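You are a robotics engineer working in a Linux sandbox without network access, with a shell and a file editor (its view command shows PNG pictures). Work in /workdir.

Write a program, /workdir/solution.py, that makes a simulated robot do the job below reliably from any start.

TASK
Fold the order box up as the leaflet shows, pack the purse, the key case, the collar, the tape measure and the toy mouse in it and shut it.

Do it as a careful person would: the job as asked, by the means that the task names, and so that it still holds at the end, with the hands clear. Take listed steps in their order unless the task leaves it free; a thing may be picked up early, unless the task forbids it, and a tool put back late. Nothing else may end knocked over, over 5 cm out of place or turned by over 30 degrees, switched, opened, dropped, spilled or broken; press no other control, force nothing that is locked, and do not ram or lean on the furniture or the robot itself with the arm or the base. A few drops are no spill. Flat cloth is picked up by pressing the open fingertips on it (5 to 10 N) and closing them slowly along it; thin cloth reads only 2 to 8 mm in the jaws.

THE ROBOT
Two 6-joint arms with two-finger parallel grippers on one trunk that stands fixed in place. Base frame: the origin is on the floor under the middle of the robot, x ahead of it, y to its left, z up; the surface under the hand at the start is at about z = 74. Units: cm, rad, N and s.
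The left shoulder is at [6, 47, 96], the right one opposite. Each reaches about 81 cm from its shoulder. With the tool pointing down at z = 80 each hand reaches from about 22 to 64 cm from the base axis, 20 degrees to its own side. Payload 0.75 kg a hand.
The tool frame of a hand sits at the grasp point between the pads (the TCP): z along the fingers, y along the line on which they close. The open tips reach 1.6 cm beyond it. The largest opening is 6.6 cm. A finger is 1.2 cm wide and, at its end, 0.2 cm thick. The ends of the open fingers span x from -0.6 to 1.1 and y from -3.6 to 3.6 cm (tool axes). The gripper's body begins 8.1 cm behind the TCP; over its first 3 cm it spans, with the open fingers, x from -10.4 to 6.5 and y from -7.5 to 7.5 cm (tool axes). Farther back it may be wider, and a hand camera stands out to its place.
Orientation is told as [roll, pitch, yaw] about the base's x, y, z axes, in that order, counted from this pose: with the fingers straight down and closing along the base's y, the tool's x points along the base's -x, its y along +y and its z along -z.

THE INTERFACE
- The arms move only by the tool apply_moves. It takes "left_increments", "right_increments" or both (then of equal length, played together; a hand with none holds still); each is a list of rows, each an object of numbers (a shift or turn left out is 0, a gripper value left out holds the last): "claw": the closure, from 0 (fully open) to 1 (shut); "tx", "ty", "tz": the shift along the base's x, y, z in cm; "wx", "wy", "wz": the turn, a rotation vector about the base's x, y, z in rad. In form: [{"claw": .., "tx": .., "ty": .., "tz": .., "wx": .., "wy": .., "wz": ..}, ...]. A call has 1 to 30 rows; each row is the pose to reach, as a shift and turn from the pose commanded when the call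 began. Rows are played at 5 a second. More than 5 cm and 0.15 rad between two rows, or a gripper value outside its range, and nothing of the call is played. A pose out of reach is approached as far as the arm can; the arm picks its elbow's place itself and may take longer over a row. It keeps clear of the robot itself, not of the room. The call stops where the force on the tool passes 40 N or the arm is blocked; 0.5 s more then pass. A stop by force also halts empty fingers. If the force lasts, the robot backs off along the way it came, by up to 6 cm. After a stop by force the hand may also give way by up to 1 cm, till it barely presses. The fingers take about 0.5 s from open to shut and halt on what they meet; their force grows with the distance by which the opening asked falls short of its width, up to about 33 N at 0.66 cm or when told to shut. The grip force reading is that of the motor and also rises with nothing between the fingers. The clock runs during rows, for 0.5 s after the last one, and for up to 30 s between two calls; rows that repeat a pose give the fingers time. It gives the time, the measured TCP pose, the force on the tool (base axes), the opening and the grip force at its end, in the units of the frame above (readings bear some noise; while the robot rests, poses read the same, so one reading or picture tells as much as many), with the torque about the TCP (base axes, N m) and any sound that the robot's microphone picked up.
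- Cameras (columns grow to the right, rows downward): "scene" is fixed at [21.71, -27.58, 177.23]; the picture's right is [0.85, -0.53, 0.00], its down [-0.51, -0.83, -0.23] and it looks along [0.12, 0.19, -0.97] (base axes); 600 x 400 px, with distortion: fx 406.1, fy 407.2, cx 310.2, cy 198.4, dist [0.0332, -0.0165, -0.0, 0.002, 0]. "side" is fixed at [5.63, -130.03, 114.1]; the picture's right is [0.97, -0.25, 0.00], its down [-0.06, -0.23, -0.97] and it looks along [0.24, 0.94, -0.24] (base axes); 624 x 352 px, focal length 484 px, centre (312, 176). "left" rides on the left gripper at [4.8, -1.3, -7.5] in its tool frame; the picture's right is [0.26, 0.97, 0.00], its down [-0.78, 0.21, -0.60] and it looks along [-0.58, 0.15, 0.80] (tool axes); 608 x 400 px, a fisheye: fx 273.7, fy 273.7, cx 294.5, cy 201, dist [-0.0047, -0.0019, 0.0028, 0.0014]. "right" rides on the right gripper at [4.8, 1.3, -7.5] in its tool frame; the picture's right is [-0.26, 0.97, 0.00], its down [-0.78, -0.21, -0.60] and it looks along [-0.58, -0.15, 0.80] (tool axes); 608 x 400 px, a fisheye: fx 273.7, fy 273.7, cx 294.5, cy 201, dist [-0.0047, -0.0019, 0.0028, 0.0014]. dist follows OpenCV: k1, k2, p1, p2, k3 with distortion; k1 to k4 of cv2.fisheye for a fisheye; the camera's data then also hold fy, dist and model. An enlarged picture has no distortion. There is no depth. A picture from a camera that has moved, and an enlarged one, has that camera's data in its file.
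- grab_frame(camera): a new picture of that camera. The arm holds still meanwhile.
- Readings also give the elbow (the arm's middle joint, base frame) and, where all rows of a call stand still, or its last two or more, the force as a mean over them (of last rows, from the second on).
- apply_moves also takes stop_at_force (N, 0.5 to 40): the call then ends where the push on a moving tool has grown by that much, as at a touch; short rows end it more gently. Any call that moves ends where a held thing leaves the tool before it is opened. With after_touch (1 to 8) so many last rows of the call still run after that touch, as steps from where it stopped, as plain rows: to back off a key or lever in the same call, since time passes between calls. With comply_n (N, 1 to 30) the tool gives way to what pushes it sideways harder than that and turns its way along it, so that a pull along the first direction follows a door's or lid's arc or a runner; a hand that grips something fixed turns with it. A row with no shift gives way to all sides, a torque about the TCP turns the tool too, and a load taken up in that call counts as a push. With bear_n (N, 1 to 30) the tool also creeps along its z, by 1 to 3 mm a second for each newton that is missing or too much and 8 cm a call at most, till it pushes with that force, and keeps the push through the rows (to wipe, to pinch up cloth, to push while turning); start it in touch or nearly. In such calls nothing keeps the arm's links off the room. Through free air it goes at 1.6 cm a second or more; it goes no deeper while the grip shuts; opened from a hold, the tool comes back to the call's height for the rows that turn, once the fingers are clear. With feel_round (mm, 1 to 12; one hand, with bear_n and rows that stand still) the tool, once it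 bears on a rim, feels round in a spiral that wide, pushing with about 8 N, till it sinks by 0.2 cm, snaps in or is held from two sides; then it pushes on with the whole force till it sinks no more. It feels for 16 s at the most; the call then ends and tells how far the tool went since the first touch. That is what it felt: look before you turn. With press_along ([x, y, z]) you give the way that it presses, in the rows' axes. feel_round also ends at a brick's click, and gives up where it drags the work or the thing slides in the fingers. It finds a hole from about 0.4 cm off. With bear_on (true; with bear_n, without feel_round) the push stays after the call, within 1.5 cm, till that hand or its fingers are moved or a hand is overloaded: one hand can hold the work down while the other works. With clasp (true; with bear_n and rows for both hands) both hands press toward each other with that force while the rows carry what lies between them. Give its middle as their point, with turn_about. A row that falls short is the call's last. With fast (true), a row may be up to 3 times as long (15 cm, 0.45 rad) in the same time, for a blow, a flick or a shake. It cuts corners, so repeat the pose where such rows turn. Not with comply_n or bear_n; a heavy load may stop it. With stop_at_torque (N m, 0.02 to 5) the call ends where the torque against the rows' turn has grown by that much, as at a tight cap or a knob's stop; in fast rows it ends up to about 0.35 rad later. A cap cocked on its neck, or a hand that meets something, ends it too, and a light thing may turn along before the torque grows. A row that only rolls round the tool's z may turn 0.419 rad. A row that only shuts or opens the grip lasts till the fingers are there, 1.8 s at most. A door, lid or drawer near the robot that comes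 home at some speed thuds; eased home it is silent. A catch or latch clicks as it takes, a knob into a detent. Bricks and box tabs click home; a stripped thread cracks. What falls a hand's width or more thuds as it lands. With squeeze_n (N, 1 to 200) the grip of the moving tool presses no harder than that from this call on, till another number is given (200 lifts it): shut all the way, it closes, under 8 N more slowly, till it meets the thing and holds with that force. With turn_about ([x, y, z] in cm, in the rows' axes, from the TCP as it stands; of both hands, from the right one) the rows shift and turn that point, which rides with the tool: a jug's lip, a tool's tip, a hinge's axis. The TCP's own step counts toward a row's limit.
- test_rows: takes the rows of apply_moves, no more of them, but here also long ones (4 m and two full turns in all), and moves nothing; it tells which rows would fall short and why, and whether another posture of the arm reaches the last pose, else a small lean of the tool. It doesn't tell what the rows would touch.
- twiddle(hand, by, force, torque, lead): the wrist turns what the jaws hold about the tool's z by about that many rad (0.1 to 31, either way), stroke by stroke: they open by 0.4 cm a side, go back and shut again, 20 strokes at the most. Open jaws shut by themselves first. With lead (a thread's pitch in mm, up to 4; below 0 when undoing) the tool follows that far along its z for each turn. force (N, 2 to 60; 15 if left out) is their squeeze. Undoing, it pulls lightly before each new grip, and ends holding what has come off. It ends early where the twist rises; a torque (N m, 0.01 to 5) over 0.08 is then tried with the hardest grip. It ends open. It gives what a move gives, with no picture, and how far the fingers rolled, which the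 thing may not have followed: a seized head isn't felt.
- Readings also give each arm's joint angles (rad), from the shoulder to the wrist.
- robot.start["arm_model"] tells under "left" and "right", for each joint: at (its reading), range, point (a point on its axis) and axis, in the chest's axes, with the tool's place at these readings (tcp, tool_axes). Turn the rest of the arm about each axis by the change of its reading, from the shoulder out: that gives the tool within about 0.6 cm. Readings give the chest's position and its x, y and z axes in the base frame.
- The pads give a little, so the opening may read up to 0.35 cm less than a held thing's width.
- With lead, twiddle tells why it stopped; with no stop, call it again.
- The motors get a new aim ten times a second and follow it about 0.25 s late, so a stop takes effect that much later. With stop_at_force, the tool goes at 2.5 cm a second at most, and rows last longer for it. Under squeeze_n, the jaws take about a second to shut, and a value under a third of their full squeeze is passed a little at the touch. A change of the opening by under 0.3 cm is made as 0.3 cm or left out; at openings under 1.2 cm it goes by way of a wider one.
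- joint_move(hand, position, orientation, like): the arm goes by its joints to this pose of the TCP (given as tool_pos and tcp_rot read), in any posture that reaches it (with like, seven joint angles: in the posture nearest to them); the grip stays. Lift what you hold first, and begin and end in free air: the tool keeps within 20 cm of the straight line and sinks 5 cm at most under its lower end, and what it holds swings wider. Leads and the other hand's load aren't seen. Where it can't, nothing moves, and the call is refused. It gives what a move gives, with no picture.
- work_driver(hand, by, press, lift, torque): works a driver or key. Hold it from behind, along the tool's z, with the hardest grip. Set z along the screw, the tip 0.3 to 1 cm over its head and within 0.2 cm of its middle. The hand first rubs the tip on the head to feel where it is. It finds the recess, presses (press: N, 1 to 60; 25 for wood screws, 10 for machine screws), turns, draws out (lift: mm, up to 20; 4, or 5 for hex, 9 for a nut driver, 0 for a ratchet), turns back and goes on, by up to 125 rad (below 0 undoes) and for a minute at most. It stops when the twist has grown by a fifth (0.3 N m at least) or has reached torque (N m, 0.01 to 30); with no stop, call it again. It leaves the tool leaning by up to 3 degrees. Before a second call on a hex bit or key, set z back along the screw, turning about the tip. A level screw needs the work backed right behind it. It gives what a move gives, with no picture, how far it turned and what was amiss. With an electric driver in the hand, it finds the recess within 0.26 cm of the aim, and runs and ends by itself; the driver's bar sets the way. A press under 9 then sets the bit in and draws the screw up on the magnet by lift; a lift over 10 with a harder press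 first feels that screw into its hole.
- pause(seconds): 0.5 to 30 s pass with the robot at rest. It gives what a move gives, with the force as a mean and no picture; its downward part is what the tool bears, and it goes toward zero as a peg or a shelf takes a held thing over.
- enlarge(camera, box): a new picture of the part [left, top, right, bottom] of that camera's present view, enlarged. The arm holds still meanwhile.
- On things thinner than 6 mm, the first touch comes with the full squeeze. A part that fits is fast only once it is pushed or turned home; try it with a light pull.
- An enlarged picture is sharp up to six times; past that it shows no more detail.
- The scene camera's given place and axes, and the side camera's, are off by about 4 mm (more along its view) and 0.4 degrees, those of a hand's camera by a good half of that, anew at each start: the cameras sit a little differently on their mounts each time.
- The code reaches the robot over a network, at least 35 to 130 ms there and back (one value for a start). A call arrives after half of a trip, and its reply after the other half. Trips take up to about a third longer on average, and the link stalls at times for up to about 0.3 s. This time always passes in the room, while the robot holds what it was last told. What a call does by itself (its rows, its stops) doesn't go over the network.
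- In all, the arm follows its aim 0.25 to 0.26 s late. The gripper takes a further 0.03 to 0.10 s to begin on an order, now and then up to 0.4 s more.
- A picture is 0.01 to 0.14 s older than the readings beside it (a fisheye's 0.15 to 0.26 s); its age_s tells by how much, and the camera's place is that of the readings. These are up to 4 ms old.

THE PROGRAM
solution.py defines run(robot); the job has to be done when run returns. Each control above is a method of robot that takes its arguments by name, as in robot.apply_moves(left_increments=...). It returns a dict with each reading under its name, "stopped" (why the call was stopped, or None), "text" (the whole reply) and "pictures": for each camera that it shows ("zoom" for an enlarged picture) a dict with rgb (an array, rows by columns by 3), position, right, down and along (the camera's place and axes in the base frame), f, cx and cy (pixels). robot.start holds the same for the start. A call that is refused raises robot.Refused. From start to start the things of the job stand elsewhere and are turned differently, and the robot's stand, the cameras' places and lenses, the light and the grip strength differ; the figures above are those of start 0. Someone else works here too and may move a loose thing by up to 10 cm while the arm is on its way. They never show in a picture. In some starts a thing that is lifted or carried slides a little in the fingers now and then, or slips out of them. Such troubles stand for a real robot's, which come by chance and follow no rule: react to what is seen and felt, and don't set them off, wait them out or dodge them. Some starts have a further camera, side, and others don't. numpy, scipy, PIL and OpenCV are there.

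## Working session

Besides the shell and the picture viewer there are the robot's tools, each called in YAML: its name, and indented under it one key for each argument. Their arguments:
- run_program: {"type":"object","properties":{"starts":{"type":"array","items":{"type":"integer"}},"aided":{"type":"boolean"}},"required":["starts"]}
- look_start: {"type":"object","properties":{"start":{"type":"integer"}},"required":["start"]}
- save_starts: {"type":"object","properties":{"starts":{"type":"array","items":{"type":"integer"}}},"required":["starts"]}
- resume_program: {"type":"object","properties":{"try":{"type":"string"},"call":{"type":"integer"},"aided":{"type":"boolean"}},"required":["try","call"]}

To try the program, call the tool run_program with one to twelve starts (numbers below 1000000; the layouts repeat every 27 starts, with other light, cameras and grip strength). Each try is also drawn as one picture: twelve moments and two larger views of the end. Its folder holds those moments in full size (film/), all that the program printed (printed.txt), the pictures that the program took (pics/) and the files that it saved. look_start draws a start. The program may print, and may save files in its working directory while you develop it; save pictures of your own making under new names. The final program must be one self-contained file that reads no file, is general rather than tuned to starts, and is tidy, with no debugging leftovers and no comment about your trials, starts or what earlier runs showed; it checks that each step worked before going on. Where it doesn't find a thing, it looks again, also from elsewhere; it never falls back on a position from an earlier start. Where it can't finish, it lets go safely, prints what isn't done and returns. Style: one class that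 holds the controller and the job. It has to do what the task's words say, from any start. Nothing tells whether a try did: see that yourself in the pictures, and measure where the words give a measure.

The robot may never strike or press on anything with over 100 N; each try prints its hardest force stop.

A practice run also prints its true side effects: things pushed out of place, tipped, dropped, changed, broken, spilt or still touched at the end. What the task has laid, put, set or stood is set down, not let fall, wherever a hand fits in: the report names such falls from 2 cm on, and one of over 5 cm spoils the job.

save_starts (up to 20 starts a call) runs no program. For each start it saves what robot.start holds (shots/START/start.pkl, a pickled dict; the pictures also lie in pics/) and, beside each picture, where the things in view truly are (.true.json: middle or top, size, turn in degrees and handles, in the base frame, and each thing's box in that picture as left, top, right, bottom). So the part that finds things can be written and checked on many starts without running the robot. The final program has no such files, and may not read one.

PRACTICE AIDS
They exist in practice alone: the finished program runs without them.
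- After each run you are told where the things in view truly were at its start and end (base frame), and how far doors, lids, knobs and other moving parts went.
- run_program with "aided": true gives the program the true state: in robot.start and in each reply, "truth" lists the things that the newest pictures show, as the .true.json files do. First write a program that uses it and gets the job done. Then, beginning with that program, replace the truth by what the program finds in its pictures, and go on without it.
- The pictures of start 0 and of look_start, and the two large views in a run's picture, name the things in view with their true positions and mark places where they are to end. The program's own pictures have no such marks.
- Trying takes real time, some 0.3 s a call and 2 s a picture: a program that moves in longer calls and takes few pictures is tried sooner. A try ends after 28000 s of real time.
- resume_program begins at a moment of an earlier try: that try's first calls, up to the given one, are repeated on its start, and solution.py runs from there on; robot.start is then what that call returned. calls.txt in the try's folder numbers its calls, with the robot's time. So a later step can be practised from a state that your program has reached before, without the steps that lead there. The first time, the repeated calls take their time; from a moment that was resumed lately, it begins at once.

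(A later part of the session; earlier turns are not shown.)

run_program:
  starts: [97,103,82,86,88,89,90,91,93,101,104,107]
  aided: false

```text
start 97: the program ran to its end; ended at 1232 s after 549 calls; force stops 0; side effects: none; picture: runs/093_start97/film.png
truly, at the start (base frame, cm): order box middle [35.0, 6.0, 74.1], turned 176.0 degrees; purse middle [32.0, 28.5, 75.1], turned -114.0 degrees; order box inside top [34.9, 5.9, 74.2], turned 176.0 degrees; key case middle [53.2, 26.2, 74.9], turned -47.0 degrees; collar middle [23.5, 28.0, 74.8], turned -140.0 degrees; tape measure middle [46.1, 23.9, 75.0], turned 107.0 degrees; toy mouse middle [65.9, 20.5, 74.9], turned -165.0 degrees; order box back wall middle [34.1, -5.2, 74.1], turned to -0.0 degrees (shut 90.0, open 0.0); order box right back ear middle [22.4, -4.2, 74.1], turned to 0.0 degrees (shut 90.0, open 0.0); order box right side middle [23.2, 6.8, 74.1], turned to -0.0 degrees (shut 90.0, open 0.0); brass s type middle [44.8, 35.0, 75.1], turned -90.0 degrees; brass e type middle [36.8, 35.0, 75.1], turned -90.0 degrees; order box lid middle [33.4, -15.9, 74.1], turned to 0.0 degrees (shut 90.0, open 0.0); order box right lid wing middle [22.5, -15.5, 74.1], turned to 0.0 degrees (shut 90.0, open 0.0); order box left back ear middle [45.9, -6.0, 74.1], turned to 0.0 degrees (shut 90.0, open 0.0); order box left side middle [46.7, 5.1, 74.1], turned to 0.0 degrees (shut 90.0, open 0.0)
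truly, at the end (base frame, cm): order box middle [38.4, 6.0, 74.1], turned -178.0 degrees; purse middle [33.1, 2.9, 75.1], turned -177.0 degrees; order box inside top [38.4, 5.8, 74.2], turned -178.0 degrees; key case middle [42.5, 3.0, 75.1], turned 3.0 degrees; collar middle [33.7, 8.8, 75.0], turned -107.0 degrees; tape measure middle [42.1, 9.0, 75.0], turned 97.0 degrees; oil bottle middle [22.3, -58.3, 77.9], turned -90.0 degrees; thumb nut middle [28.8, 49.0, 74.8], turned -90.0 degrees; brass h type middle [28.8, 40.5, 75.1], turned -90.0 degrees; brass paw type middle [28.8, 35.0, 75.1], turned -90.0 degrees; dubbin tin middle [22.3, -65.5, 75.4], turned -90.0 degrees; end stop middle [28.8, 58.2, 74.7], turned -90.0 degrees; brass e type middle [36.8, 35.0, 75.1], turned -90.0 degrees; type holder middle [42.8, 54.5, 76.0], turned -90.0 degrees; brass s type middle [44.8, 35.0, 75.1], turned -90.0 degrees; horsehair brush middle [22.3, -79.2, 75.7], turned -95.0 degrees
truly, parts that move: order box back wall turns from 90 (shut) to 0 (open) degrees: -0 at the start, -0.3 to 90.5 on the way, 88 at the end; order box right back ear turns from 90 (shut) to 0 (open) degrees: 0 at the start, -30.9 to 161.5 on the way, 89.7 at the end; order box right side turns from 90 (shut) to 0 (open) degrees: -0 at the start, -0 to 150.8 on the way, 89.3 at the end; order box lid turns from 90 (shut) to 0 (open) degrees: 0 at the start, -4.1 to 93.9 on the way, 93.9 at the end; order box right lid wing turns from 90 (shut) to 0 (open) degrees: 0 at the start, 0 to 160.3 on the way, 93.9 at the end; order box left back ear turns from 90 (shut) to 0 (open) degrees: 0 at the start, -31.5 to 153.3 on the way, 89.8 at the end; order box left side turns from 90 (shut) to 0 (open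) degrees: 0 at the start, 0 to 151 on the way, 89.3 at the end; order box right front ear turns from 90 (shut) to 0 (open) degrees: -0 at the start, -31 to 165.1 on the way, 89.6 at the end
The box is folded, packed and shut.

start 103: the program ran to its end; ended at 1234 s after 574 calls; force stops 0; side effects: none; picture: runs/093_start103/film.png
truly, at the start (base frame, cm): order box middle [38.1, -2.8, 74.1], turned -177.0 degrees; purse middle [35.9, 19.2, 75.1], turned 79.0 degrees; order box inside top [38.1, -2.9, 74.2], turned -177.0 degrees; key case middle [56.8, 24.5, 74.9], turned 167.0 degrees; collar middle [28.4, 17.0, 75.0], turned 121.0 degrees; tape measure middle [61.3, 9.0, 74.8], turned -179.0 degrees; toy mouse middle [42.7, 18.5, 75.0], turned -14.0 degrees; type holder middle [47.8, 44.5, 76.0], turned -90.0 degrees; thumb nut middle [33.8, 39.0, 74.8], turned -90.0 degrees; order box right side middle [26.3, -3.4, 74.1], turned to 0.0 degrees (shut 90.0, open 0.0); end stop middle [33.8, 48.2, 74.7], turned -90.0 degrees; order box front wall middle [37.5, 8.4, 74.1], turned to -0.0 degrees (shut 90.0, open 0.0); order box back wall middle [38.7, -13.9, 74.1], turned to -0.0 degrees (shut 90.0, open 0.0); brass h type middle [33.8, 30.5, 75.1], turned -90.0 degrees; order box wall top middle [37.3, 11.3, 74.1], turned to -0.0 degrees (shut 90.0, open 0.0); order box right front ear middle [25.7, 7.7, 74.1], turned to -0.0 degrees (shut 90.0, open 0.0)
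truly, at the end (base frame, cm): order box middle [39.4, 5.0, 74.1], turned -179.0 degrees; purse middle [34.6, 1.8, 75.1], turned 90.0 degrees; order box inside top [39.4, 4.9, 74.2], turned -179.0 degrees; key case middle [43.6, 1.7, 75.1], turned -179.0 degrees; collar middle [34.8, 7.7, 75.0], turned 119.0 degrees; tape measure middle [43.5, 7.7, 75.0], turned -148.0 degrees; toy mouse middle [39.1, 4.8, 75.1], turned -89.0 degrees; end stop middle [33.8, 48.2, 74.7], turned -90.0 degrees; thumb nut middle [33.8, 39.0, 74.8], turned -90.0 degrees; oil bottle middle [27.3, -68.3, 77.9], turned -90.0 degrees; brass h type middle [33.8, 30.5, 75.1], turned -90.0 degrees; type holder middle [47.8, 44.5, 76.0], turned -90.0 degrees; brass paw type middle [33.8, 25.0, 75.1], turned -90.0 degrees; dubbin tin middle [27.3, -75.5, 75.4], turned -90.0 degrees; brass e type middle [41.8, 25.0, 75.1], turned -90.0 degrees; brass s type middle [49.8, 25.0, 75.1], turned -90.0 degrees
truly, parts that move: order box right side turns from 90 (shut) to 0 (open) degrees: 0 at the start, 0 to 149.1 on the way, 89.2 at the end; order box front wall turns from 90 (shut) to 0 (open) degrees: -0 at the start, -0.2 to 90.5 on the way, 89.5 at the end; order box back wall turns from 90 (shut) to 0 (open) degrees: -0 at the start, -0.3 to 90.5 on the way, 90.1 at the end; order box wall top turns from 90 (shut) to 0 (open) degrees: -0 at the start, -0.3 to 101.1 on the way, 89 at the end; order box right front ear turns from 90 (shut) to 0 (open) degrees: -0 at the start, -27.7 to 154.4 on the way, 89.6 at the end; order box lid flap turns from 90 (shut) to 0 (open) degrees: 0 at the start, 0 to 122.8 on the way, 88.2 at the end; order box inner wall turns from 90 (shut) to 0 (open) degrees: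 -0 at the start, -0.2 to 99.5 on the way, 90.2 at the end; order box left front ear turns from 90 (shut) to 0 (open) degrees: -0 at the start, -32.8 to 151.3 on the way, 89.6 at the end
The box is folded, packed and shut.

start 82: the program ran to its end; ended at 1219 s after 556 calls; force stops 0; side effects: none; picture: runs/093_start82/film.png
truly, at the start (base frame, cm): order box middle [41.8, -13.6, 74.1], turned 172.0 degrees; purse middle [39.9, 24.5, 74.9], turned 84.0 degrees; order box inside top [41.8, -13.7, 74.2], turned 172.0 degrees; key case middle [36.7, 15.0, 74.9], turned -86.0 degrees; collar middle [45.4, 12.2, 74.8], turned 109.0 degrees; tape measure middle [69.5, 20.0, 74.8], turned 81.0 degrees; toy mouse middle [56.5, 14.2, 74.9], turned 86.0 degrees; brass paw type middle [33.8, 30.0, 75.1], turned -90.0 degrees; brass e type middle [41.8, 30.0, 75.1], turned -90.0 degrees; brass h type middle [33.8, 35.5, 75.1], turned -90.0 degrees; brass s type middle [49.8, 30.0, 75.1], turned -90.0 degrees; order box right front ear middle [31.7, -0.9, 74.1], turned to -0.0 degrees (shut 90.0, open 0.0); order box right side middle [30.1, -12.0, 74.1], turned to 0.0 degrees (shut 90.0, open 0.0); thumb nut middle [33.8, 44.0, 74.8], turned -90.0 degrees; order box front wall middle [43.4, -2.5, 74.1], turned to -0.0 degrees (shut 90.0, open 0.0); order box inner wall middle [44.2, 3.2, 74.1], turned to -0.0 degrees (shut 90.0, open 0.0)
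truly, at the end (base frame, cm): order box middle [38.0, 6.2, 74.1], turned -179.0 degrees; purse middle [32.7, 3.4, 75.1], turned 1.0 degrees; order box inside top [38.0, 6.1, 74.2], turned -179.0 degrees; key case middle [42.7, 3.1, 75.1], turned -178.0 degrees; collar middle [33.4, 9.4, 75.0], turned 117.0 degrees; tape measure middle [41.6, 9.2, 75.0], turned 94.0 degrees; toy mouse middle [37.7, 6.2, 75.1], turned 98.0 degrees; oil bottle middle [27.3, -63.3, 77.9], turned -90.0 degrees; thumb nut middle [33.8, 44.0, 74.8], turned -90.0 degrees; end stop middle [33.8, 53.2, 74.7], turned -90.0 degrees; brass h type middle [33.8, 35.5, 75.1], turned -90.0 degrees; brass paw type middle [33.8, 30.0, 75.1], turned -90.0 degrees; dubbin tin middle [27.3, -70.5, 75.4], turned -90.0 degrees; type holder middle [47.8, 49.5, 76.0], turned -90.0 degrees; brass e type middle [41.8, 30.0, 75.1], turned -90.0 degrees; brass s type middle [49.8, 30.0, 75.1], turned -90.0 degrees
truly, parts that move: order box right front ear turns from 90 (shut) to 0 (open) degrees: -0 at the start, -27.7 to 153.7 on the way, 89.6 at the end; order box right side turns from 90 (shut) to 0 (open) degrees: 0 at the start, 0 to 149.3 on the way, 89.9 at the end; order box front wall turns from 90 (shut) to 0 (open) degrees: -0 at the start, -0.2 to 90.5 on the way, 89.5 at the end; order box inner wall turns from 90 (shut) to 0 (open) degrees: -0 at the start, -0.2 to 106 on the way, 90.6 at the end; order box wall top turns from 90 (shut) to 0 (open) degrees: -0 at the start, -0.1 to 101.3 on the way, 88.7 at the end; order box lid flap turns from 90 (shut) to 0 (open) degrees: 0 at the start, 0 to 120 on the way, 85.7 at the end; order box right lid wing turns from 90 (shut) to 0 (open) degrees: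 0 at the start, 0 to 157.2 on the way, 91.6 at the end; order box left front ear turns from 90 (shut) to 0 (open) degrees: -0 at the start, -31.4 to 152.8 on the way, 89.6 at the end
The box is folded, packed and shut.

start 86: the program ran to its end; ended at 1308 s after 581 calls; force stops 0; side effects: none; picture: runs/093_start86/film.png
truly, at the start (base frame, cm): order box middle [41.1, -21.2, 74.1], turned -159.0 degrees; purse middle [60.4, 11.0, 74.9], turned 95.0 degrees; order box inside top [41.1, -21.3, 74.2], turned -159.0 degrees; key case middle [41.7, 9.3, 74.9], turned -105.0 degrees; collar middle [49.9, 8.3, 74.8], turned 105.0 degrees; tape measure middle [31.2, 8.1, 74.8], turned -33.0 degrees; toy mouse middle [54.0, 0.8, 74.9], turned 112.0 degrees; order box front wall middle [37.0, -10.8, 74.1], turned to -0.0 degrees (shut 90.0, open 0.0); order box wall top middle [36.0, -8.1, 74.1], turned to -0.0 degrees (shut 90.0, open 0.0); order box right side middle [30.1, -25.5, 74.1], turned to -0.0 degrees (shut 90.0, open 0.0); order box inner wall middle [34.9, -5.4, 74.1], turned to -0.0 degrees (shut 90.0, open 0.0); order box right front ear middle [26.1, -15.1, 74.1], turned to -0.0 degrees (shut 90.0, open 0.0); order box left side middle [52.1, -17.0, 74.1], turned to -0.0 degrees (shut 90.0, open 0.0); order box left front ear middle [48.0, -6.6, 74.1], turned to -0.0 degrees (shut 90.0, open 0.0); order box back wall middle [45.1, -31.6, 74.1], turned to -0.0 degrees (shut 90.0, open 0.0); order box right back ear middle [34.1, -35.8, 74.1], turned to 0.0 degrees (shut 90.0, open 0.0)
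truly, at the end (base frame, cm): order box middle [38.9, 6.2, 74.1], turned -178.0 degrees; purse middle [33.7, 3.1, 75.1], turned 91.0 degrees; order box inside top [38.9, 6.1, 74.2], turned -178.0 degrees; key case middle [43.1, 3.1, 75.1], turned -177.0 degrees; collar middle [34.0, 9.3, 75.0], turned 117.0 degrees; tape measure middle [42.9, 9.5, 75.0], turned -22.0 degrees; toy mouse middle [38.5, 6.6, 75.1], turned 96.0 degrees; end stop middle [33.8, 48.2, 74.7], turned -90.0 degrees; thumb nut middle [33.8, 39.0, 74.8], turned -90.0 degrees; oil bottle middle [27.3, -68.3, 77.9], turned -90.0 degrees; brass h type middle [33.8, 30.5, 75.1], turned -90.0 degrees; type holder middle [47.8, 44.5, 76.0], turned -90.0 degrees; brass paw type middle [33.8, 25.0, 75.1], turned -90.0 degrees; dubbin tin middle [27.3, -75.5, 75.4], turned -90.0 degrees; brass e type middle [41.8, 25.0, 75.1], turned -90.0 degrees; order box wall top middle [38.6, 14.5, 79.5], turned to 88.3 degrees (shut 90.0, open 0.0)
truly, parts that move: order box front wall turns from 90 (shut) to 0 (open) degrees: -0 at the start, -0.2 to 90.5 on the way, 89.5 at the end; order box wall top turns from 90 (shut) to 0 (open) degrees: -0 at the start, -0.1 to 100.4 on the way, 88.3 at the end; order box right side turns from 90 (shut) to 0 (open) degrees: -0 at the start, -0 to 151.8 on the way, 89.8 at the end; order box inner wall turns from 90 (shut) to 0 (open) degrees: -0 at the start, -0.2 to 106.2 on the way, 90.9 at the end; order box right front ear turns from 90 (shut) to 0 (open) degrees: -0 at the start, -35.7 to 156.5 on the way, 89.6 at the end; order box left side turns from 90 (shut) to 0 (open) degrees: -0 at the start, -0 to 151.5 on the way, 89.9 at the end; order box left front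 ear turns from 90 (shut) to 0 (open) degrees: -0 at the start, -33.9 to 150.6 on the way, 89.6 at the end; order box back wall turns from 90 (shut) to 0 (open) degrees: -0 at the start, -0.3 to 90.5 on the way, 87.9 at the end
Trying again, as the purse is not in the fingers.
The box is folded, packed and shut.

start 88: the program ran to its end; ended at 1331 s after 611 calls; force stops 0; side effects: none; picture: runs/093_start88/film.png
truly, at the start (base frame, cm): order box middle [34.5, -16.6, 74.1], turned 163.0 degrees; purse middle [34.1, 12.8, 74.9], turned -177.0 degrees; order box inside top [34.5, -16.7, 74.2], turned 163.0 degrees; key case middle [61.1, 8.1, 74.9], turned -131.0 degrees; collar middle [27.3, 1.3, 75.0], turned 4.0 degrees; tape measure middle [25.8, 10.2, 74.8], turned 127.0 degrees; toy mouse middle [50.9, 8.7, 74.9], turned 6.0 degrees; brass e type middle [36.8, 20.0, 75.1], turned -90.0 degrees; brass s type middle [44.8, 20.0, 75.1], turned -90.0 degrees; brass paw type middle [28.8, 20.0, 75.1], turned -90.0 degrees; brass h type middle [28.8, 25.5, 75.1], turned -90.0 degrees; order box front wall middle [37.8, -5.9, 74.1], turned to -0.0 degrees (shut 90.0, open 0.0); order box right side middle [23.2, -13.1, 74.1], turned to -0.0 degrees (shut 90.0, open 0.0); order box wall top middle [38.7, -3.1, 74.1], turned to -0.0 degrees (shut 90.0, open 0.0); order box right front ear middle [26.6, -2.4, 74.1], turned to -0.0 degrees (shut 90.0, open 0.0); order box inner wall middle [39.6, -0.3, 74.1], turned to 0.0 degrees (shut 90.0, open 0.0)
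truly, at the end (base frame, cm): order box middle [38.7, 5.0, 74.1], turned -179.0 degrees; purse middle [33.5, 1.9, 75.1], turned -179.0 degrees; order box inside top [38.7, 4.9, 74.2], turned -179.0 degrees; key case middle [42.6, 1.7, 75.1], turned -178.0 degrees; collar middle [34.1, 7.8, 75.0], turned -35.0 degrees; tape measure middle [42.8, 8.0, 75.0], turned 139.0 degrees; toy mouse middle [38.3, 5.3, 75.1], turned 87.0 degrees; end stop middle [28.8, 43.2, 74.7], turned -90.0 degrees; thumb nut middle [28.8, 34.0, 74.8], turned -90.0 degrees; type holder middle [42.8, 39.5, 76.0], turned -90.0 degrees; oil bottle middle [22.3, -73.3, 77.9], turned -90.0 degrees; brass h type middle [28.8, 25.5, 75.1], turned -90.0 degrees; brass paw type middle [28.8, 20.0, 75.1], turned -90.0 degrees; brass e type middle [36.8, 20.0, 75.1], turned -90.0 degrees; dubbin tin middle [22.3, -80.5, 75.4], turned -90.0 degrees; order box wall top middle [38.5, 13.2, 79.5], turned to 88.5 degrees (shut 90.0, open 0.0)
truly, parts that move: order box front wall turns from 90 (shut) to 0 (open) degrees: -0 at the start, -0.2 to 90.5 on the way, 89.5 at the end; order box right side turns from 90 (shut) to 0 (open) degrees: -0 at the start, -0 to 150.6 on the way, 89.7 at the end; order box wall top turns from 90 (shut) to 0 (open) degrees: -0 at the start, -0.2 to 101.3 on the way, 88.5 at the end; order box right front ear turns from 90 (shut) to 0 (open) degrees: -0 at the start, -29.8 to 157.8 on the way, 89.6 at the end; order box inner wall turns from 90 (shut) to 0 (open) degrees: 0 at the start, 0 to 105.9 on the way, 90.7 at the end; order box lid flap turns from 90 (shut) to 0 (open) degrees: 0 at the start, 0 to 119.3 on the way, 85.9 at the end; order box lid turns from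 90 (shut) to 0 (open) degrees: 0 at the start, -5.9 to 94 on the way, 94 at the end; order box left lid wing turns from 90 (shut) to 0 (open) degrees: 0 at the start, 0 to 162.9 on the way, 95 at the end
The box is folded, packed and shut.

start 89: the program ran to its end; ended at 1126 s after 509 calls; force stops 4, the hardest at 40 N; side effects: none; picture: runs/093_start89/film.png
truly, at the start (base frame, cm): order box middle [35.6, -26.8, 74.1], turned -149.0 degrees; purse middle [24.8, 12.1, 74.9], turned 122.0 degrees; order box inside top [35.6, -26.9, 74.2], turned -149.0 degrees; key case middle [36.4, 0.9, 74.9], turned 31.0 degrees; collar middle [25.7, 2.5, 74.8], turned -122.0 degrees; tape measure middle [50.7, 11.5, 74.8], turned 25.0 degrees; toy mouse middle [38.0, 12.0, 74.9], turned 65.0 degrees; order box left side middle [45.7, -20.8, 74.1], turned to -0.0 degrees (shut 90.0, open 0.0); order box left front ear middle [40.0, -11.2, 74.1], turned to -0.0 degrees (shut 90.0, open 0.0); order box front wall middle [29.9, -17.2, 74.1], turned to -0.0 degrees (shut 90.0, open 0.0); order box left back ear middle [51.4, -30.3, 74.1], turned to 0.0 degrees (shut 90.0, open 0.0); order box back wall middle [41.3, -36.4, 74.1], turned to -0.0 degrees (shut 90.0, open 0.0); order box wall top middle [28.4, -14.7, 74.1], turned to -0.0 degrees (shut 90.0, open 0.0); order box inner wall middle [26.9, -12.2, 74.1], turned to -0.0 degrees (shut 90.0, open 0.0); order box right side middle [25.4, -32.9, 74.1], turned to -0.0 degrees (shut 90.0, open 0.0); brass e type middle [36.8, 20.0, 75.1], turned -90.0 degrees
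truly, at the end (base frame, cm): order box middle [39.7, -8.3, 74.1], turned 175.0 degrees; purse middle [49.0, 26.2, 74.9], turned 110.0 degrees; order box inside top [39.7, -8.4, 74.2], turned 175.0 degrees; key case middle [35.5, 41.7, 74.9], turned 29.0 degrees; collar middle [35.4, 34.6, 74.8], turned -131.0 degrees; tape measure middle [36.3, 27.7, 74.8], turned 15.0 degrees; toy mouse middle [41.8, 25.5, 74.9], turned 52.0 degrees; end stop middle [28.8, 43.2, 74.7], turned -90.0 degrees; thumb nut middle [28.8, 34.0, 74.8], turned -90.0 degrees; order box lid flap middle [37.0, -40.5, 74.6], turned to 11.6 degrees (shut 90.0, open 0.0); type holder middle [42.8, 39.5, 76.0], turned -90.0 degrees; oil bottle middle [22.3, -73.3, 77.9], turned -90.0 degrees; brass h type middle [28.8, 25.5, 75.1], turned -90.0 degrees; order box right lid wing middle [27.0, -29.6, 74.6], turned to 12.8 degrees (shut 90.0, open 0.0); brass paw type middle [28.8, 20.0, 75.1], turned -90.0 degrees; order box lid middle [37.8, -30.1, 74.1], turned to -0.0 degrees (shut 90.0, open 0.0)
truly, parts that move: order box left side turns from 90 (shut) to 0 (open) degrees: -0 at the start, -0 to 151.3 on the way, 90.5 at the end; order box left front ear turns from 90 (shut) to 0 (open) degrees: -0 at the start, -32.8 to 152.6 on the way, 88.1 at the end; order box front wall turns from 90 (shut) to 0 (open) degrees: -0 at the start, -0.2 to 90.5 on the way, 51.9 at the end; order box left back ear turns from 90 (shut) to 0 (open) degrees: 0 at the start, -32.7 to 154.7 on the way, 87.8 at the end; order box back wall turns from 90 (shut) to 0 (open) degrees: -0 at the start, -0.2 to 1 on the way, 0 at the end; order box wall top turns from 90 (shut) to 0 (open) degrees: -0 at the start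, -0.2 to 55.2 on the way, 30 at the end; order box inner wall turns from 90 (shut) to 0 (open) degrees: -0 at the start, -0.3 to 131.7 on the way, 75.1 at the end; order box right side turns from 90 (shut) to 0 (open) degrees: -0 at the start, -0 to 148.7 on the way, 89.5 at the end
Trying again, as the toy mouse is not in the fingers.
Trying again, as a move was stopped: stopped in row 11 (left hand): the force on the tool passed its limit at 40 N (the readings are from after the stop); the commanded pose is now the measured one.
Trying again, as a move was stopped: stopped in row 12 (left hand): the force on the tool passed its limit at 40 N (the readings are from after the stop); the commanded pose is now the measured one.
Trying again, as a move was stopped: stopped in row 12 (left hand): the force on the tool passed its limit at 40 N (the readings are from after the stop); the commanded pose is now the measured one.
Trying again, as a move was stopped: stopped in row 11 (left hand): the force on the tool passed its limit at 40 N (the readings are from after the stop); the commanded pose is now the measured one.
Stopped, as the front wall does not lock. Still to do: lock the front wall, fold the wings and the flap, raise the back, pack the goods, shut the lid.

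start 90: the program ran to its end; ended at 1586 s after 715 calls; force stops 0; side effects: none; picture: runs/093_start90/film.png
truly, at the start (base frame, cm): order box middle [32.7, -17.2, 74.1], turned 160.0 degrees; purse middle [41.8, 8.5, 74.9], turned -178.0 degrees; order box inside top [32.7, -17.3, 74.2], turned 160.0 degrees; key case middle [43.4, 18.1, 74.9], turned 5.0 degrees; collar middle [25.2, 20.1, 74.8], turned -68.0 degrees; tape measure middle [57.0, 13.1, 74.8], turned -50.0 degrees; toy mouse middle [56.8, 0.8, 74.9], turned -140.0 degrees; brass e type middle [36.8, 30.0, 75.1], turned -90.0 degrees; brass s type middle [44.8, 30.0, 75.1], turned -90.0 degrees; brass paw type middle [28.8, 30.0, 75.1], turned -90.0 degrees; order box front wall middle [36.5, -6.6, 74.1], turned to -0.0 degrees (shut 90.0, open 0.0); order box wall top middle [37.5, -3.9, 74.1], turned to -0.0 degrees (shut 90.0, open 0.0); order box right side middle [21.6, -13.1, 74.1], turned to -0.0 degrees (shut 90.0, open 0.0); brass h type middle [28.8, 35.5, 75.1], turned -90.0 degrees; order box left side middle [43.8, -21.2, 74.1], turned to -0.0 degrees (shut 90.0, open 0.0); order box right front ear middle [25.5, -2.7, 74.1], turned to -0.0 degrees (shut 90.0, open 0.0)
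truly, at the end (base frame, cm): order box middle [38.7, 6.2, 74.1], turned -178.0 degrees; purse middle [33.8, 3.0, 75.1], turned -178.0 degrees; order box inside top [38.7, 6.1, 74.2], turned -178.0 degrees; key case middle [43.2, 3.2, 75.1], turned 2.0 degrees; collar middle [34.4, 9.2, 75.0], turned -67.0 degrees; tape measure middle [42.7, 9.2, 75.0], turned -48.0 degrees; toy mouse middle [38.5, 6.8, 75.1], turned -88.0 degrees; thumb nut middle [28.8, 44.0, 74.8], turned -90.0 degrees; oil bottle middle [22.3, -63.3, 77.9], turned -90.0 degrees; end stop middle [28.8, 53.2, 74.7], turned -90.0 degrees; brass h type middle [28.8, 35.5, 75.1], turned -90.0 degrees; brass paw type middle [28.8, 30.0, 75.1], turned -90.0 degrees; type holder middle [42.8, 49.5, 76.0], turned -90.0 degrees; dubbin tin middle [22.3, -70.5, 75.4], turned -90.0 degrees; brass e type middle [36.8, 30.0, 75.1], turned -90.0 degrees; brass s type middle [44.8, 30.0, 75.1], turned -90.0 degrees
truly, parts that move: order box front wall turns from 90 (shut) to 0 (open) degrees: -0 at the start, -0.2 to 90.5 on the way, 89.5 at the end; order box wall top turns from 90 (shut) to 0 (open) degrees: -0 at the start, -0.3 to 101.2 on the way, 87.4 at the end; order box right side turns from 90 (shut) to 0 (open) degrees: -0 at the start, -0 to 150.1 on the way, 89.8 at the end; order box left side turns from 90 (shut) to 0 (open) degrees: -0 at the start, -0 to 150.9 on the way, 89.9 at the end; order box right front ear turns from 90 (shut) to 0 (open) degrees: -0 at the start, -27.7 to 155.1 on the way, 89.6 at the end; order box lid flap turns from 90 (shut) to 0 (open) degrees: 0 at the start, 0 to 117.9 on the way, 85.7 at the end; order box left lid wing turns from 90 (shut) to 0 (open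) degrees: 0 at the start, 0 to 165.7 on the way, 96.6 at the end; order box lid turns from 90 (shut) to 0 (open) degrees: -0 at the start, -3.3 to 94.2 on the way, 94.2 at the end
Trying again, as the box does not slide to its place.
Trying again, as the box does not slide to its place.
The box is folded, packed and shut.

start 91: the program ran to its end; ended at 1223 s after 564 calls; force stops 0; side effects: none; picture: runs/093_start91/film.png
truly, at the start (base frame, cm): order box middle [39.5, -10.9, 74.1], turned 166.0 degrees; purse middle [46.9, 8.0, 75.1], turned -111.0 degrees; order box inside top [39.5, -11.0, 74.2], turned 166.0 degrees; key case middle [23.3, 6.6, 74.9], turned 49.0 degrees; collar middle [25.8, 14.6, 74.8], turned -56.0 degrees; tape measure middle [38.3, 14.8, 74.8], turned -148.0 degrees; toy mouse middle [49.2, 19.6, 74.9], turned -99.0 degrees; brass e type middle [36.8, 20.0, 75.1], turned -90.0 degrees; brass s type middle [44.8, 20.0, 75.1], turned -90.0 degrees; order box right side middle [28.0, -8.0, 74.1], turned to -0.0 degrees (shut 90.0, open 0.0); brass paw type middle [28.8, 20.0, 75.1], turned -90.0 degrees; brass h type middle [28.8, 25.5, 75.1], turned -90.0 degrees; order box back wall middle [36.8, -21.7, 74.1], turned to -0.0 degrees (shut 90.0, open 0.0); order box right back ear middle [25.4, -18.8, 74.1], turned to 0.0 degrees (shut 90.0, open 0.0); order box front wall middle [42.2, -0.1, 74.1], turned to -0.0 degrees (shut 90.0, open 0.0); order box right front ear middle [30.8, 2.8, 74.1], turned to -0.0 degrees (shut 90.0, open 0.0)
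truly, at the end (base frame, cm): order box middle [37.5, 6.7, 74.1], turned -178.0 degrees; purse middle [32.7, 3.5, 75.1], turned -88.0 degrees; order box inside top [37.5, 6.6, 74.2], turned -178.0 degrees; key case middle [42.5, 3.8, 75.1], turned 1.0 degrees; collar middle [33.3, 9.6, 75.0], turned -58.0 degrees; tape measure middle [41.5, 9.9, 75.0], turned -144.0 degrees; toy mouse middle [37.5, 7.1, 75.1], turned -86.0 degrees; end stop middle [28.8, 43.2, 74.7], turned -90.0 degrees; thumb nut middle [28.8, 34.0, 74.8], turned -90.0 degrees; oil bottle middle [22.3, -73.3, 77.9], turned -90.0 degrees; type holder middle [42.8, 39.5, 76.0], turned -90.0 degrees; brass h type middle [28.8, 25.5, 75.1], turned -90.0 degrees; brass paw type middle [28.8, 20.0, 75.1], turned -90.0 degrees; dubbin tin middle [22.3, -80.5, 75.4], turned -90.0 degrees; brass e type middle [36.8, 20.0, 75.1], turned -90.0 degrees; order box wall top middle [37.2, 15.0, 79.5], turned to 87.5 degrees (shut 90.0, open 0.0)
truly, parts that move: order box right side turns from 90 (shut) to 0 (open) degrees: -0 at the start, -0 to 150.7 on the way, 89.9 at the end; order box back wall turns from 90 (shut) to 0 (open) degrees: -0 at the start, -0.3 to 90.5 on the way, 87.9 at the end; order box right back ear turns from 90 (shut) to 0 (open) degrees: 0 at the start, -30.3 to 154.1 on the way, 89.5 at the end; order box front wall turns from 90 (shut) to 0 (open) degrees: -0 at the start, -0.2 to 90.5 on the way, 89.5 at the end; order box right front ear turns from 90 (shut) to 0 (open) degrees: -0 at the start, -30.4 to 155.6 on the way, 89.6 at the end; order box lid flap turns from 90 (shut) to 0 (open) degrees: 0 at the start, 0 to 121 on the way, 85.7 at the end; order box lid turns from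 90 (shut) to 0 (open) degrees: 0 at the start, -5.3 to 94.2 on the way, 94.2 at the end; order box right lid wing turns from 90 (shut) to 0 (open) degrees: 0 at the start, 0 to 160.2 on the way, 93.4 at the end
Trying again, as the collar is not in the fingers.
The box is folded, packed and shut.

start 93: the program ran to its end; ended at 1205 s after 541 calls; force stops 0; side effects: none; picture: runs/093_start93/film.png
truly, at the start (base frame, cm): order box middle [48.0, -11.8, 74.1], turned -179.0 degrees; purse middle [40.2, 24.9, 74.9], turned -82.0 degrees; order box inside top [48.0, -11.9, 74.2], turned -179.0 degrees; key case middle [35.1, 13.6, 74.9], turned -164.0 degrees; collar middle [28.0, 18.8, 74.8], turned -5.0 degrees; tape measure middle [55.5, 25.9, 74.8], turned -87.0 degrees; toy mouse middle [48.6, 19.0, 74.9], turned 83.0 degrees; brass e type middle [41.8, 30.0, 75.1], turned -90.0 degrees; brass paw type middle [33.8, 30.0, 75.1], turned -90.0 degrees; brass s type middle [49.8, 30.0, 75.1], turned -90.0 degrees; brass h type middle [33.8, 35.5, 75.1], turned -90.0 degrees; order box right front ear middle [36.0, -0.9, 74.1], turned to -0.0 degrees (shut 90.0, open 0.0); order box right side middle [36.2, -12.0, 74.1], turned to 0.0 degrees (shut 90.0, open 0.0); thumb nut middle [33.8, 44.0, 74.8], turned -90.0 degrees; order box front wall middle [47.7, -0.6, 74.1], turned to -0.0 degrees (shut 90.0, open 0.0); order box wall top middle [47.7, 2.4, 74.1], turned to -0.0 degrees (shut 90.0, open 0.0)
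truly, at the end (base frame, cm): order box middle [38.8, 4.8, 74.1], turned -179.0 degrees; purse middle [33.3, 1.5, 75.1], turned 3.0 degrees; order box inside top [38.8, 4.7, 74.2], turned -179.0 degrees; key case middle [42.4, 1.4, 75.1], turned -178.0 degrees; collar middle [34.0, 7.7, 75.0], turned 1.0 degrees; tape measure middle [42.3, 8.3, 75.0], turned -87.0 degrees; toy mouse middle [38.4, 5.0, 75.1], turned 85.0 degrees; oil bottle middle [27.3, -63.3, 77.9], turned -90.0 degrees; thumb nut middle [33.8, 44.0, 74.8], turned -90.0 degrees; end stop middle [33.8, 53.2, 74.7], turned -90.0 degrees; brass h type middle [33.8, 35.5, 75.1], turned -90.0 degrees; brass paw type middle [33.8, 30.0, 75.1], turned -90.0 degrees; dubbin tin middle [27.3, -70.5, 75.4], turned -90.0 degrees; type holder middle [47.8, 49.5, 76.0], turned -90.0 degrees; brass e type middle [41.8, 30.0, 75.1], turned -90.0 degrees; brass s type middle [49.8, 30.0, 75.1], turned -90.0 degrees
truly, parts that move: order box right front ear turns from 90 (shut) to 0 (open) degrees: -0 at the start, -34.1 to 159.9 on the way, 89.6 at the end; order box right side turns from 90 (shut) to 0 (open) degrees: 0 at the start, 0 to 151.4 on the way, 89.8 at the end; order box front wall turns from 90 (shut) to 0 (open) degrees: -0 at the start, -0.2 to 90.5 on the way, 89.5 at the end; order box wall top turns from 90 (shut) to 0 (open) degrees: -0 at the start, -0.1 to 98.8 on the way, 88.1 at the end; order box right lid wing turns from 90 (shut) to 0 (open) degrees: 0 at the start, 0 to 159.9 on the way, 93.6 at the end; order box inner wall turns from 90 (shut) to 0 (open) degrees: -0 at the start, -0.2 to 105.8 on the way, 91.1 at the end; order box left front ear turns from 90 (shut) to 0 (open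) degrees: -0 at the start, -30.3 to 152.9 on the way, 89.6 at the end; order box left side turns from 90 (shut) to 0 (open) degrees: 0 at the start, 0 to 150.8 on the way, 89.8 at the end
Trying again, as the collar is not in the fingers.
The box is folded, packed and shut.

start 101: the program ran to its end; ended at 1252 s after 569 calls; force stops 0; side effects: none; picture: runs/093_start101/film.png
truly, at the start (base frame, cm): order box middle [45.4, 0.0, 74.1], turned -173.0 degrees; purse middle [52.1, 26.6, 74.9], turned 91.0 degrees; order box inside top [45.5, -0.1, 74.2], turned -173.0 degrees; key case middle [36.6, 23.7, 74.9], turned 36.0 degrees; collar middle [25.6, 13.0, 74.8], turned 126.0 degrees; tape measure middle [23.9, -6.4, 74.8], turned 127.0 degrees; toy mouse middle [65.0, 21.2, 74.9], turned 100.0 degrees; brass e type middle [36.8, 30.0, 75.1], turned -90.0 degrees; brass s type middle [44.8, 30.0, 75.1], turned -90.0 degrees; brass paw type middle [28.8, 30.0, 75.1], turned -90.0 degrees; order box right side middle [33.7, -1.5, 74.1], turned to 0.0 degrees (shut 90.0, open 0.0); brass h type middle [28.8, 35.5, 75.1], turned -90.0 degrees; order box right back ear middle [35.2, -12.5, 74.1], turned to 0.0 degrees (shut 90.0, open 0.0); order box inner wall middle [43.2, 16.9, 74.1], turned to -0.0 degrees (shut 90.0, open 0.0); order box wall top middle [43.6, 14.0, 74.1], turned to -0.0 degrees (shut 90.0, open 0.0); thumb nut middle [28.8, 44.0, 74.8], turned -90.0 degrees
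truly, at the end (base frame, cm): order box middle [39.4, 4.7, 74.1], turned 180.0 degrees; purse middle [34.8, 1.1, 75.1], turned 90.0 degrees; order box inside top [39.4, 4.6, 74.2], turned 180.0 degrees; key case middle [43.8, 1.5, 75.1], turned 0.0 degrees; collar middle [35.1, 7.6, 75.0], turned 138.0 degrees; tape measure middle [43.4, 7.4, 75.0], turned -142.0 degrees; toy mouse middle [39.1, 4.8, 75.1], turned 85.0 degrees; thumb nut middle [28.8, 44.0, 74.8], turned -90.0 degrees; oil bottle middle [22.3, -63.3, 77.9], turned -90.0 degrees; end stop middle [28.8, 53.2, 74.7], turned -90.0 degrees; brass h type middle [28.8, 35.5, 75.1], turned -90.0 degrees; brass paw type middle [28.8, 30.0, 75.1], turned -90.0 degrees; type holder middle [42.8, 49.5, 76.0], turned -90.0 degrees; dubbin tin middle [22.3, -70.5, 75.4], turned -90.0 degrees; brass e type middle [36.8, 30.0, 75.1], turned -90.0 degrees; brass s type middle [44.8, 30.0, 75.1], turned -90.0 degrees
truly, parts that move: order box right side turns from 90 (shut) to 0 (open) degrees: 0 at the start, 0 to 150 on the way, 89.8 at the end; order box right back ear turns from 90 (shut) to 0 (open) degrees: 0 at the start, -27.7 to 154.5 on the way, 89.5 at the end; order box inner wall turns from 90 (shut) to 0 (open) degrees: -0 at the start, -0 to 105.4 on the way, 91.1 at the end; order box wall top turns from 90 (shut) to 0 (open) degrees: -0 at the start, -0.3 to 100.7 on the way, 88.1 at the end; order box right front ear turns from 90 (shut) to 0 (open) degrees: -0 at the start, -27.7 to 154.6 on the way, 89.6 at the end; order box front wall turns from 90 (shut) to 0 (open) degrees: -0 at the start, -0.2 to 90.5 on the way, 89.5 at the end; order box left front ear turns from 90 (shut) to 0 (open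) degrees: -0 at the start, -28.8 to 152.4 on the way, 89.6 at the end; order box left side turns from 90 (shut) to 0 (open) degrees: 0 at the start, 0 to 150.5 on the way, 89.8 at the end
The box is folded, packed and shut.

start 104: the program ran to its end; ended at 1186 s after 532 calls; force stops 0; side effects: none; picture: runs/093_start104/film.png
truly, at the start (base frame, cm): order box middle [45.0, -1.7, 74.1], turned -180.0 degrees; purse middle [48.9, 27.1, 74.9], turned 50.0 degrees; order box inside top [45.0, -1.9, 74.2], turned -180.0 degrees; key case middle [32.9, 24.2, 74.9], turned -98.0 degrees; collar middle [24.9, 24.8, 74.8], turned 130.0 degrees; tape measure middle [40.2, 25.7, 74.8], turned 151.0 degrees; toy mouse middle [58.0, 17.0, 74.9], turned 175.0 degrees; brass e type middle [36.8, 35.0, 75.1], turned -90.0 degrees; brass paw type middle [28.8, 35.0, 75.1], turned -90.0 degrees; brass s type middle [44.8, 35.0, 75.1], turned -90.0 degrees; brass h type middle [28.8, 40.5, 75.1], turned -90.0 degrees; order box right side middle [33.2, -1.7, 74.1], turned to 0.0 degrees (shut 90.0, open 0.0); thumb nut middle [28.8, 49.0, 74.8], turned -90.0 degrees; order box right back ear middle [33.2, -12.8, 74.1], turned to 0.0 degrees (shut 90.0, open 0.0); order box right front ear middle [33.2, 9.4, 74.1], turned to -0.0 degrees (shut 90.0, open 0.0); type holder middle [42.8, 54.5, 76.0], turned -90.0 degrees
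truly, at the end (base frame, cm): order box middle [39.1, 4.8, 74.1], turned -178.0 degrees; purse middle [33.8, 1.7, 75.1], turned 1.0 degrees; order box inside top [39.1, 4.6, 74.2], turned -178.0 degrees; key case middle [43.3, 1.8, 75.1], turned -177.0 degrees; tape measure middle [42.7, 8.0, 75.0], turned 158.0 degrees; toy mouse middle [38.8, 5.1, 75.1], turned 93.0 degrees; oil bottle middle [22.3, -58.3, 77.9], turned -90.0 degrees; thumb nut middle [28.8, 49.0, 74.8], turned -90.0 degrees; brass h type middle [28.8, 40.5, 75.1], turned -90.0 degrees; brass paw type middle [28.8, 35.0, 75.1], turned -90.0 degrees; dubbin tin middle [22.3, -65.5, 75.4], turned -90.0 degrees; end stop middle [28.8, 58.2, 74.7], turned -90.0 degrees; brass e type middle [36.8, 35.0, 75.1], turned -90.0 degrees; type holder middle [42.8, 54.5, 76.0], turned -90.0 degrees; brass s type middle [44.8, 35.0, 75.1], turned -90.0 degrees; wooden care box middle [42.8, -70.5, 75.3], turned -90.0 degrees
truly, parts that move: order box right side turns from 90 (shut) to 0 (open) degrees: 0 at the start, 0 to 150.5 on the way, 89.8 at the end; order box right back ear turns from 90 (shut) to 0 (open) degrees: 0 at the start, -29.3 to 153.6 on the way, 89.5 at the end; order box right front ear turns from 90 (shut) to 0 (open) degrees: -0 at the start, -29.3 to 154.3 on the way, 89.6 at the end; order box wall top turns from 90 (shut) to 0 (open) degrees: -0 at the start, -0.2 to 100.8 on the way, 87.4 at the end; order box front wall turns from 90 (shut) to 0 (open) degrees: -0 at the start, -0.2 to 90.5 on the way, 89.5 at the end; order box inner wall turns from 90 (shut) to 0 (open) degrees: -0 at the start, -0.3 to 105.3 on the way, 91.8 at the end; order box left front ear turns from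 90 (shut) to 0 (open) degrees: -0 at the start, -32.2 to 152.1 on the way, 89.6 at the end; order box left side turns from 90 (shut) to 0 (open) degrees: 0 at the start, 0 to 151.2 on the way, 90 at the end
Trying again, as the tape measure is not in the fingers.
The box is folded, packed and shut.

start 107: the program ran to its end; ended at 1248 s after 576 calls; force stops 0; side effects: none; picture: runs/093_start107/film.png
truly, at the start (base frame, cm): order box middle [35.2, -14.2, 74.1], turned 177.0 degrees; purse middle [28.1, 17.0, 74.9], turned 21.0 degrees; order box inside top [35.2, -14.3, 74.2], turned 177.0 degrees; key case middle [67.6, 15.9, 74.9], turned 72.0 degrees; collar middle [28.1, 9.2, 74.8], turned -21.0 degrees; tape measure middle [39.2, 15.6, 74.8], turned -152.0 degrees; toy mouse middle [60.8, 22.6, 74.9], turned -97.0 degrees; brass s type middle [44.8, 30.0, 75.1], turned -90.0 degrees; brass e type middle [36.8, 30.0, 75.1], turned -90.0 degrees; order box front wall middle [35.8, -3.0, 74.1], turned to -0.0 degrees (shut 90.0, open 0.0); brass paw type middle [28.8, 30.0, 75.1], turned -90.0 degrees; order box wall top middle [35.9, -0.1, 74.1], turned to -0.0 degrees (shut 90.0, open 0.0); brass h type middle [28.8, 35.5, 75.1], turned -90.0 degrees; order box right side middle [23.4, -13.5, 74.1], turned to -0.0 degrees (shut 90.0, open 0.0); order box right front ear middle [24.0, -2.4, 74.1], turned to -0.0 degrees (shut 90.0, open 0.0); type holder middle [42.8, 49.5, 76.0], turned -90.0 degrees
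truly, at the end (base frame, cm): order box middle [39.0, 5.1, 74.1], turned -179.0 degrees; purse middle [34.2, 1.8, 75.1], turned 2.0 degrees; order box inside top [39.0, 4.9, 74.2], turned -179.0 degrees; key case middle [43.4, 1.8, 75.1], turned -177.0 degrees; collar middle [34.4, 7.7, 75.0], turned -31.0 degrees; tape measure middle [42.5, 7.9, 75.0], turned -140.0 degrees; toy mouse middle [38.6, 5.1, 75.1], turned -84.0 degrees; thumb nut middle [28.8, 44.0, 74.8], turned -90.0 degrees; oil bottle middle [22.3, -63.3, 77.9], turned -90.0 degrees; end stop middle [28.8, 53.2, 74.7], turned -90.0 degrees; brass h type middle [28.8, 35.5, 75.1], turned -90.0 degrees; brass paw type middle [28.8, 30.0, 75.1], turned -90.0 degrees; type holder middle [42.8, 49.5, 76.0], turned -90.0 degrees; dubbin tin middle [22.3, -70.5, 75.4], turned -90.0 degrees; brass e type middle [36.8, 30.0, 75.1], turned -90.0 degrees; brass s type middle [44.8, 30.0, 75.1], turned -90.0 degrees
truly, parts that move: order box front wall turns from 90 (shut) to 0 (open) degrees: -0 at the start, -0.2 to 90.5 on the way, 89.5 at the end; order box wall top turns from 90 (shut) to 0 (open) degrees: -0 at the start, -0.1 to 101 on the way, 88.2 at the end; order box right side turns from 90 (shut) to 0 (open) degrees: -0 at the start, -0 to 150.2 on the way, 89.5 at the end; order box right front ear turns from 90 (shut) to 0 (open) degrees: -0 at the start, -27.8 to 153.7 on the way, 89.6 at the end; order box lid flap turns from 90 (shut) to 0 (open) degrees: 0 at the start, 0 to 117.2 on the way, 85.9 at the end; order box right lid wing turns from 90 (shut) to 0 (open) degrees: 0 at the start, 0 to 159.4 on the way, 93.4 at the end; order box inner wall turns from 90 (shut) to 0 (open)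 degrees: -0 at the start, -0.3 to 105.2 on the way, 91 at the end; order box left front ear turns from 90 (shut) to 0 (open) degrees: -0 at the start, -32 to 153.4 on the way, 89.6 at the end
Trying again, as a move was stopped: stopped in row 7 (left hand): the held thing left the tool; the commanded pose is now the measured one.
The box is folded, packed and shut.
```

```bash
cd /workdir; cp -r src dev/src_093; cat dev/mont.py; ls runs/093_start89/pics/*.png | sed 's/.*\///' | tail -42 | tr '\n' ' '; echo; awk '{printf "%s:%s:%s ",$1,$2,substr($4,1,3)}' runs/093_start89/calls.txt | tr ' ' '\n' | tail -125 | tr '\n' ' '
```

```text
#!/usr/bin/env python3
# mont.py run [cols] [scale] [selection...]  -> dev/v.png
import sys,glob,cv2,numpy as np,os
run=sorted(glob.glob(f'/workdir/runs/*{sys.argv[1]}_*'))[-1] if not os.path.isdir(sys.argv[1]) else sys.argv[1]
cols=int(sys.argv[2]); sc=float(sys.argv[3])
fs=[f for f in sorted(glob.glob(run+'/pics/*.png'),key=lambda f:int(os.path.basename(f).split('_')[0])) if not os.path.basename(f).startswith('000')]
sel=sys.argv[4:]
if sel:
    out=[]
    for s in sel:
        if ':' in s:
            a=[int(x) if x else None for x in s.split(':')]; out+=fs[slice(*a)]
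        elif s.lstrip('-').isdigit(): out.append(fs[int(s)])
        else: out+=sorted(glob.glob(run+'/'+s))
    fs=out
W,H=int(610*sc),int(400*sc); ims=[]
for f in fs:
    im=cv2.imread(f); k=min(W/im.shape[1],H/im.shape[0]); im=cv2.resize(im,None,fx=k,fy=k,interpolation=cv2.INTER_AREA)
    t=np.zeros((H,W,3),np.uint8); t[:im.shape[0],:im.shape[1]]=im[:H,:W]
    cv2.putText(t,os.path.basename(f)[:-4],(3,14),0,0.45,(0,0,255),1); ims.append(t)
while len(ims)%cols: ims.append(np.zeros((H,W,3),np.uint8))
cv2.imwrite('/workdir/dev/v.png',np.vstack([np.hstack(ims[i:i+cols]) for i in range(0,len(ims),cols)]))
print(run,len(fs))
214_zoom.png 222_zoom.png 245_right.png 247_zoom.png 255_zoom.png 276_right.png 278_zoom.png 299_right.png 301_zoom.png 308_zoom.png 331_right.png 333_zoom.png 340_zoom.png 363_right.png 365_zoom.png 387_right.png 389_zoom.png 396_zoom.png 416_right.png 419_zoom.png 431_right.png 433_zoom.png 441_right.png 443_zoom.png 450_right.png 452_zoom.png 460_right.png 462_zoom.png 475_left.png 477_zoom.png 484_left.png 486_zoom.png 509_left.png 511_zoom.png 522_zoom.png 523_zoom.png 536_zoom.png 537_zoom.png 551_zoom.png 552_zoom.png 565_zoom.png 566_zoom.png 
385:805.9:app 386:807.2:app 387:825.8:pau 388:829.4:app 389:829.5:gra 390:833.5:app 391:833.5:enl 392:838.4:app 393:840.2:app 394:845.6:app 395:848.8:app 396:852.4:pau 397:856.8:app 398:856.9:gra 399:860.9:app 400:861.0:enl 401:865.5:app 402:867.3:app 403:872.8:app 404:875.8:app 405:879.4:pau 406:883.8:app 407:883.8:gra 408:888.1:app 409:888.1:enl 410:891.3:app 411:895.3:app 412:899.8:app 413:901.3:app 414:903.1:app 415:907.1:app 416:908.9:app 417:914.3:app 418:917.9:app 419:921.4:pau 420:925.9:app 421:925.9:gra 422:930.0:app 423:930.0:enl 424:935.0:app 425:936.9:app 426:942.4:app 427:945.6:app 428:949.2:pau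 429:953.6:app 430:953.7:gra 431:957.7:app 432:957.8:enl 433:962.1:app 434:963.3:app 435:969.2:app 436:971.8:pau 437:974.0:app 438:975.6:app 439:980.2:app 440:984.4:app 441:988.3:app 442:989.3:app 443:990.1:app 444:990.9:app 445:992.2:app 446:994.4:app 447:995.4:app 448:998.0:app 449:998.8:joi 450:1002.4:app 451:1003.4:app 452:1005.2:app 453:1008.2:app 454:1008.3:gra 455:1013.0:app 456:1013.1:enl 457:1017.1:app 458:1021.5:app 459:1024.3:app 460:1025.7:app 461:1026.7:app 462:1028.5:app 463:1029.3:joi 464:1030.2:joi 465:1034.8:app 466:1034.9:enl 467:1035.0:enl 468:1040.0:app 469:1041.4:app 470:1043.2:app 471:1046.8:app 472:1051.2:app 473:1054.2:app 474:1056.0:app 475:1057.0:app 476:1058.8:app 477:1059.7:joi 478:1060.5:joi 479:1065.3:app 480:1065.4:enl 481:1065.5:enl 482:1070.6:app 483:1072.0:app 484:1073.8:app 485:1077.4:app 486:1081.8:app 487:1084.7:app 488:1086.1:app 489:1087.1:app 490:1088.9:app 491:1090.0:joi 492:1090.8:joi 493:1095.7:app 494:1095.8:enl 495:1095.8:enl 496:1100.9:app 497:1102.3:app 498:1104.1:app 499:1107.7:app 500:1112.1:app 501:1114.8:app 502:1116.5:app 503:1117.5:app 504:1119.3:app 505:1120.1:joi 506:1121.0:joi 507:1125.8:app 508:1125.9:enl 509:1126.0:enl 
```

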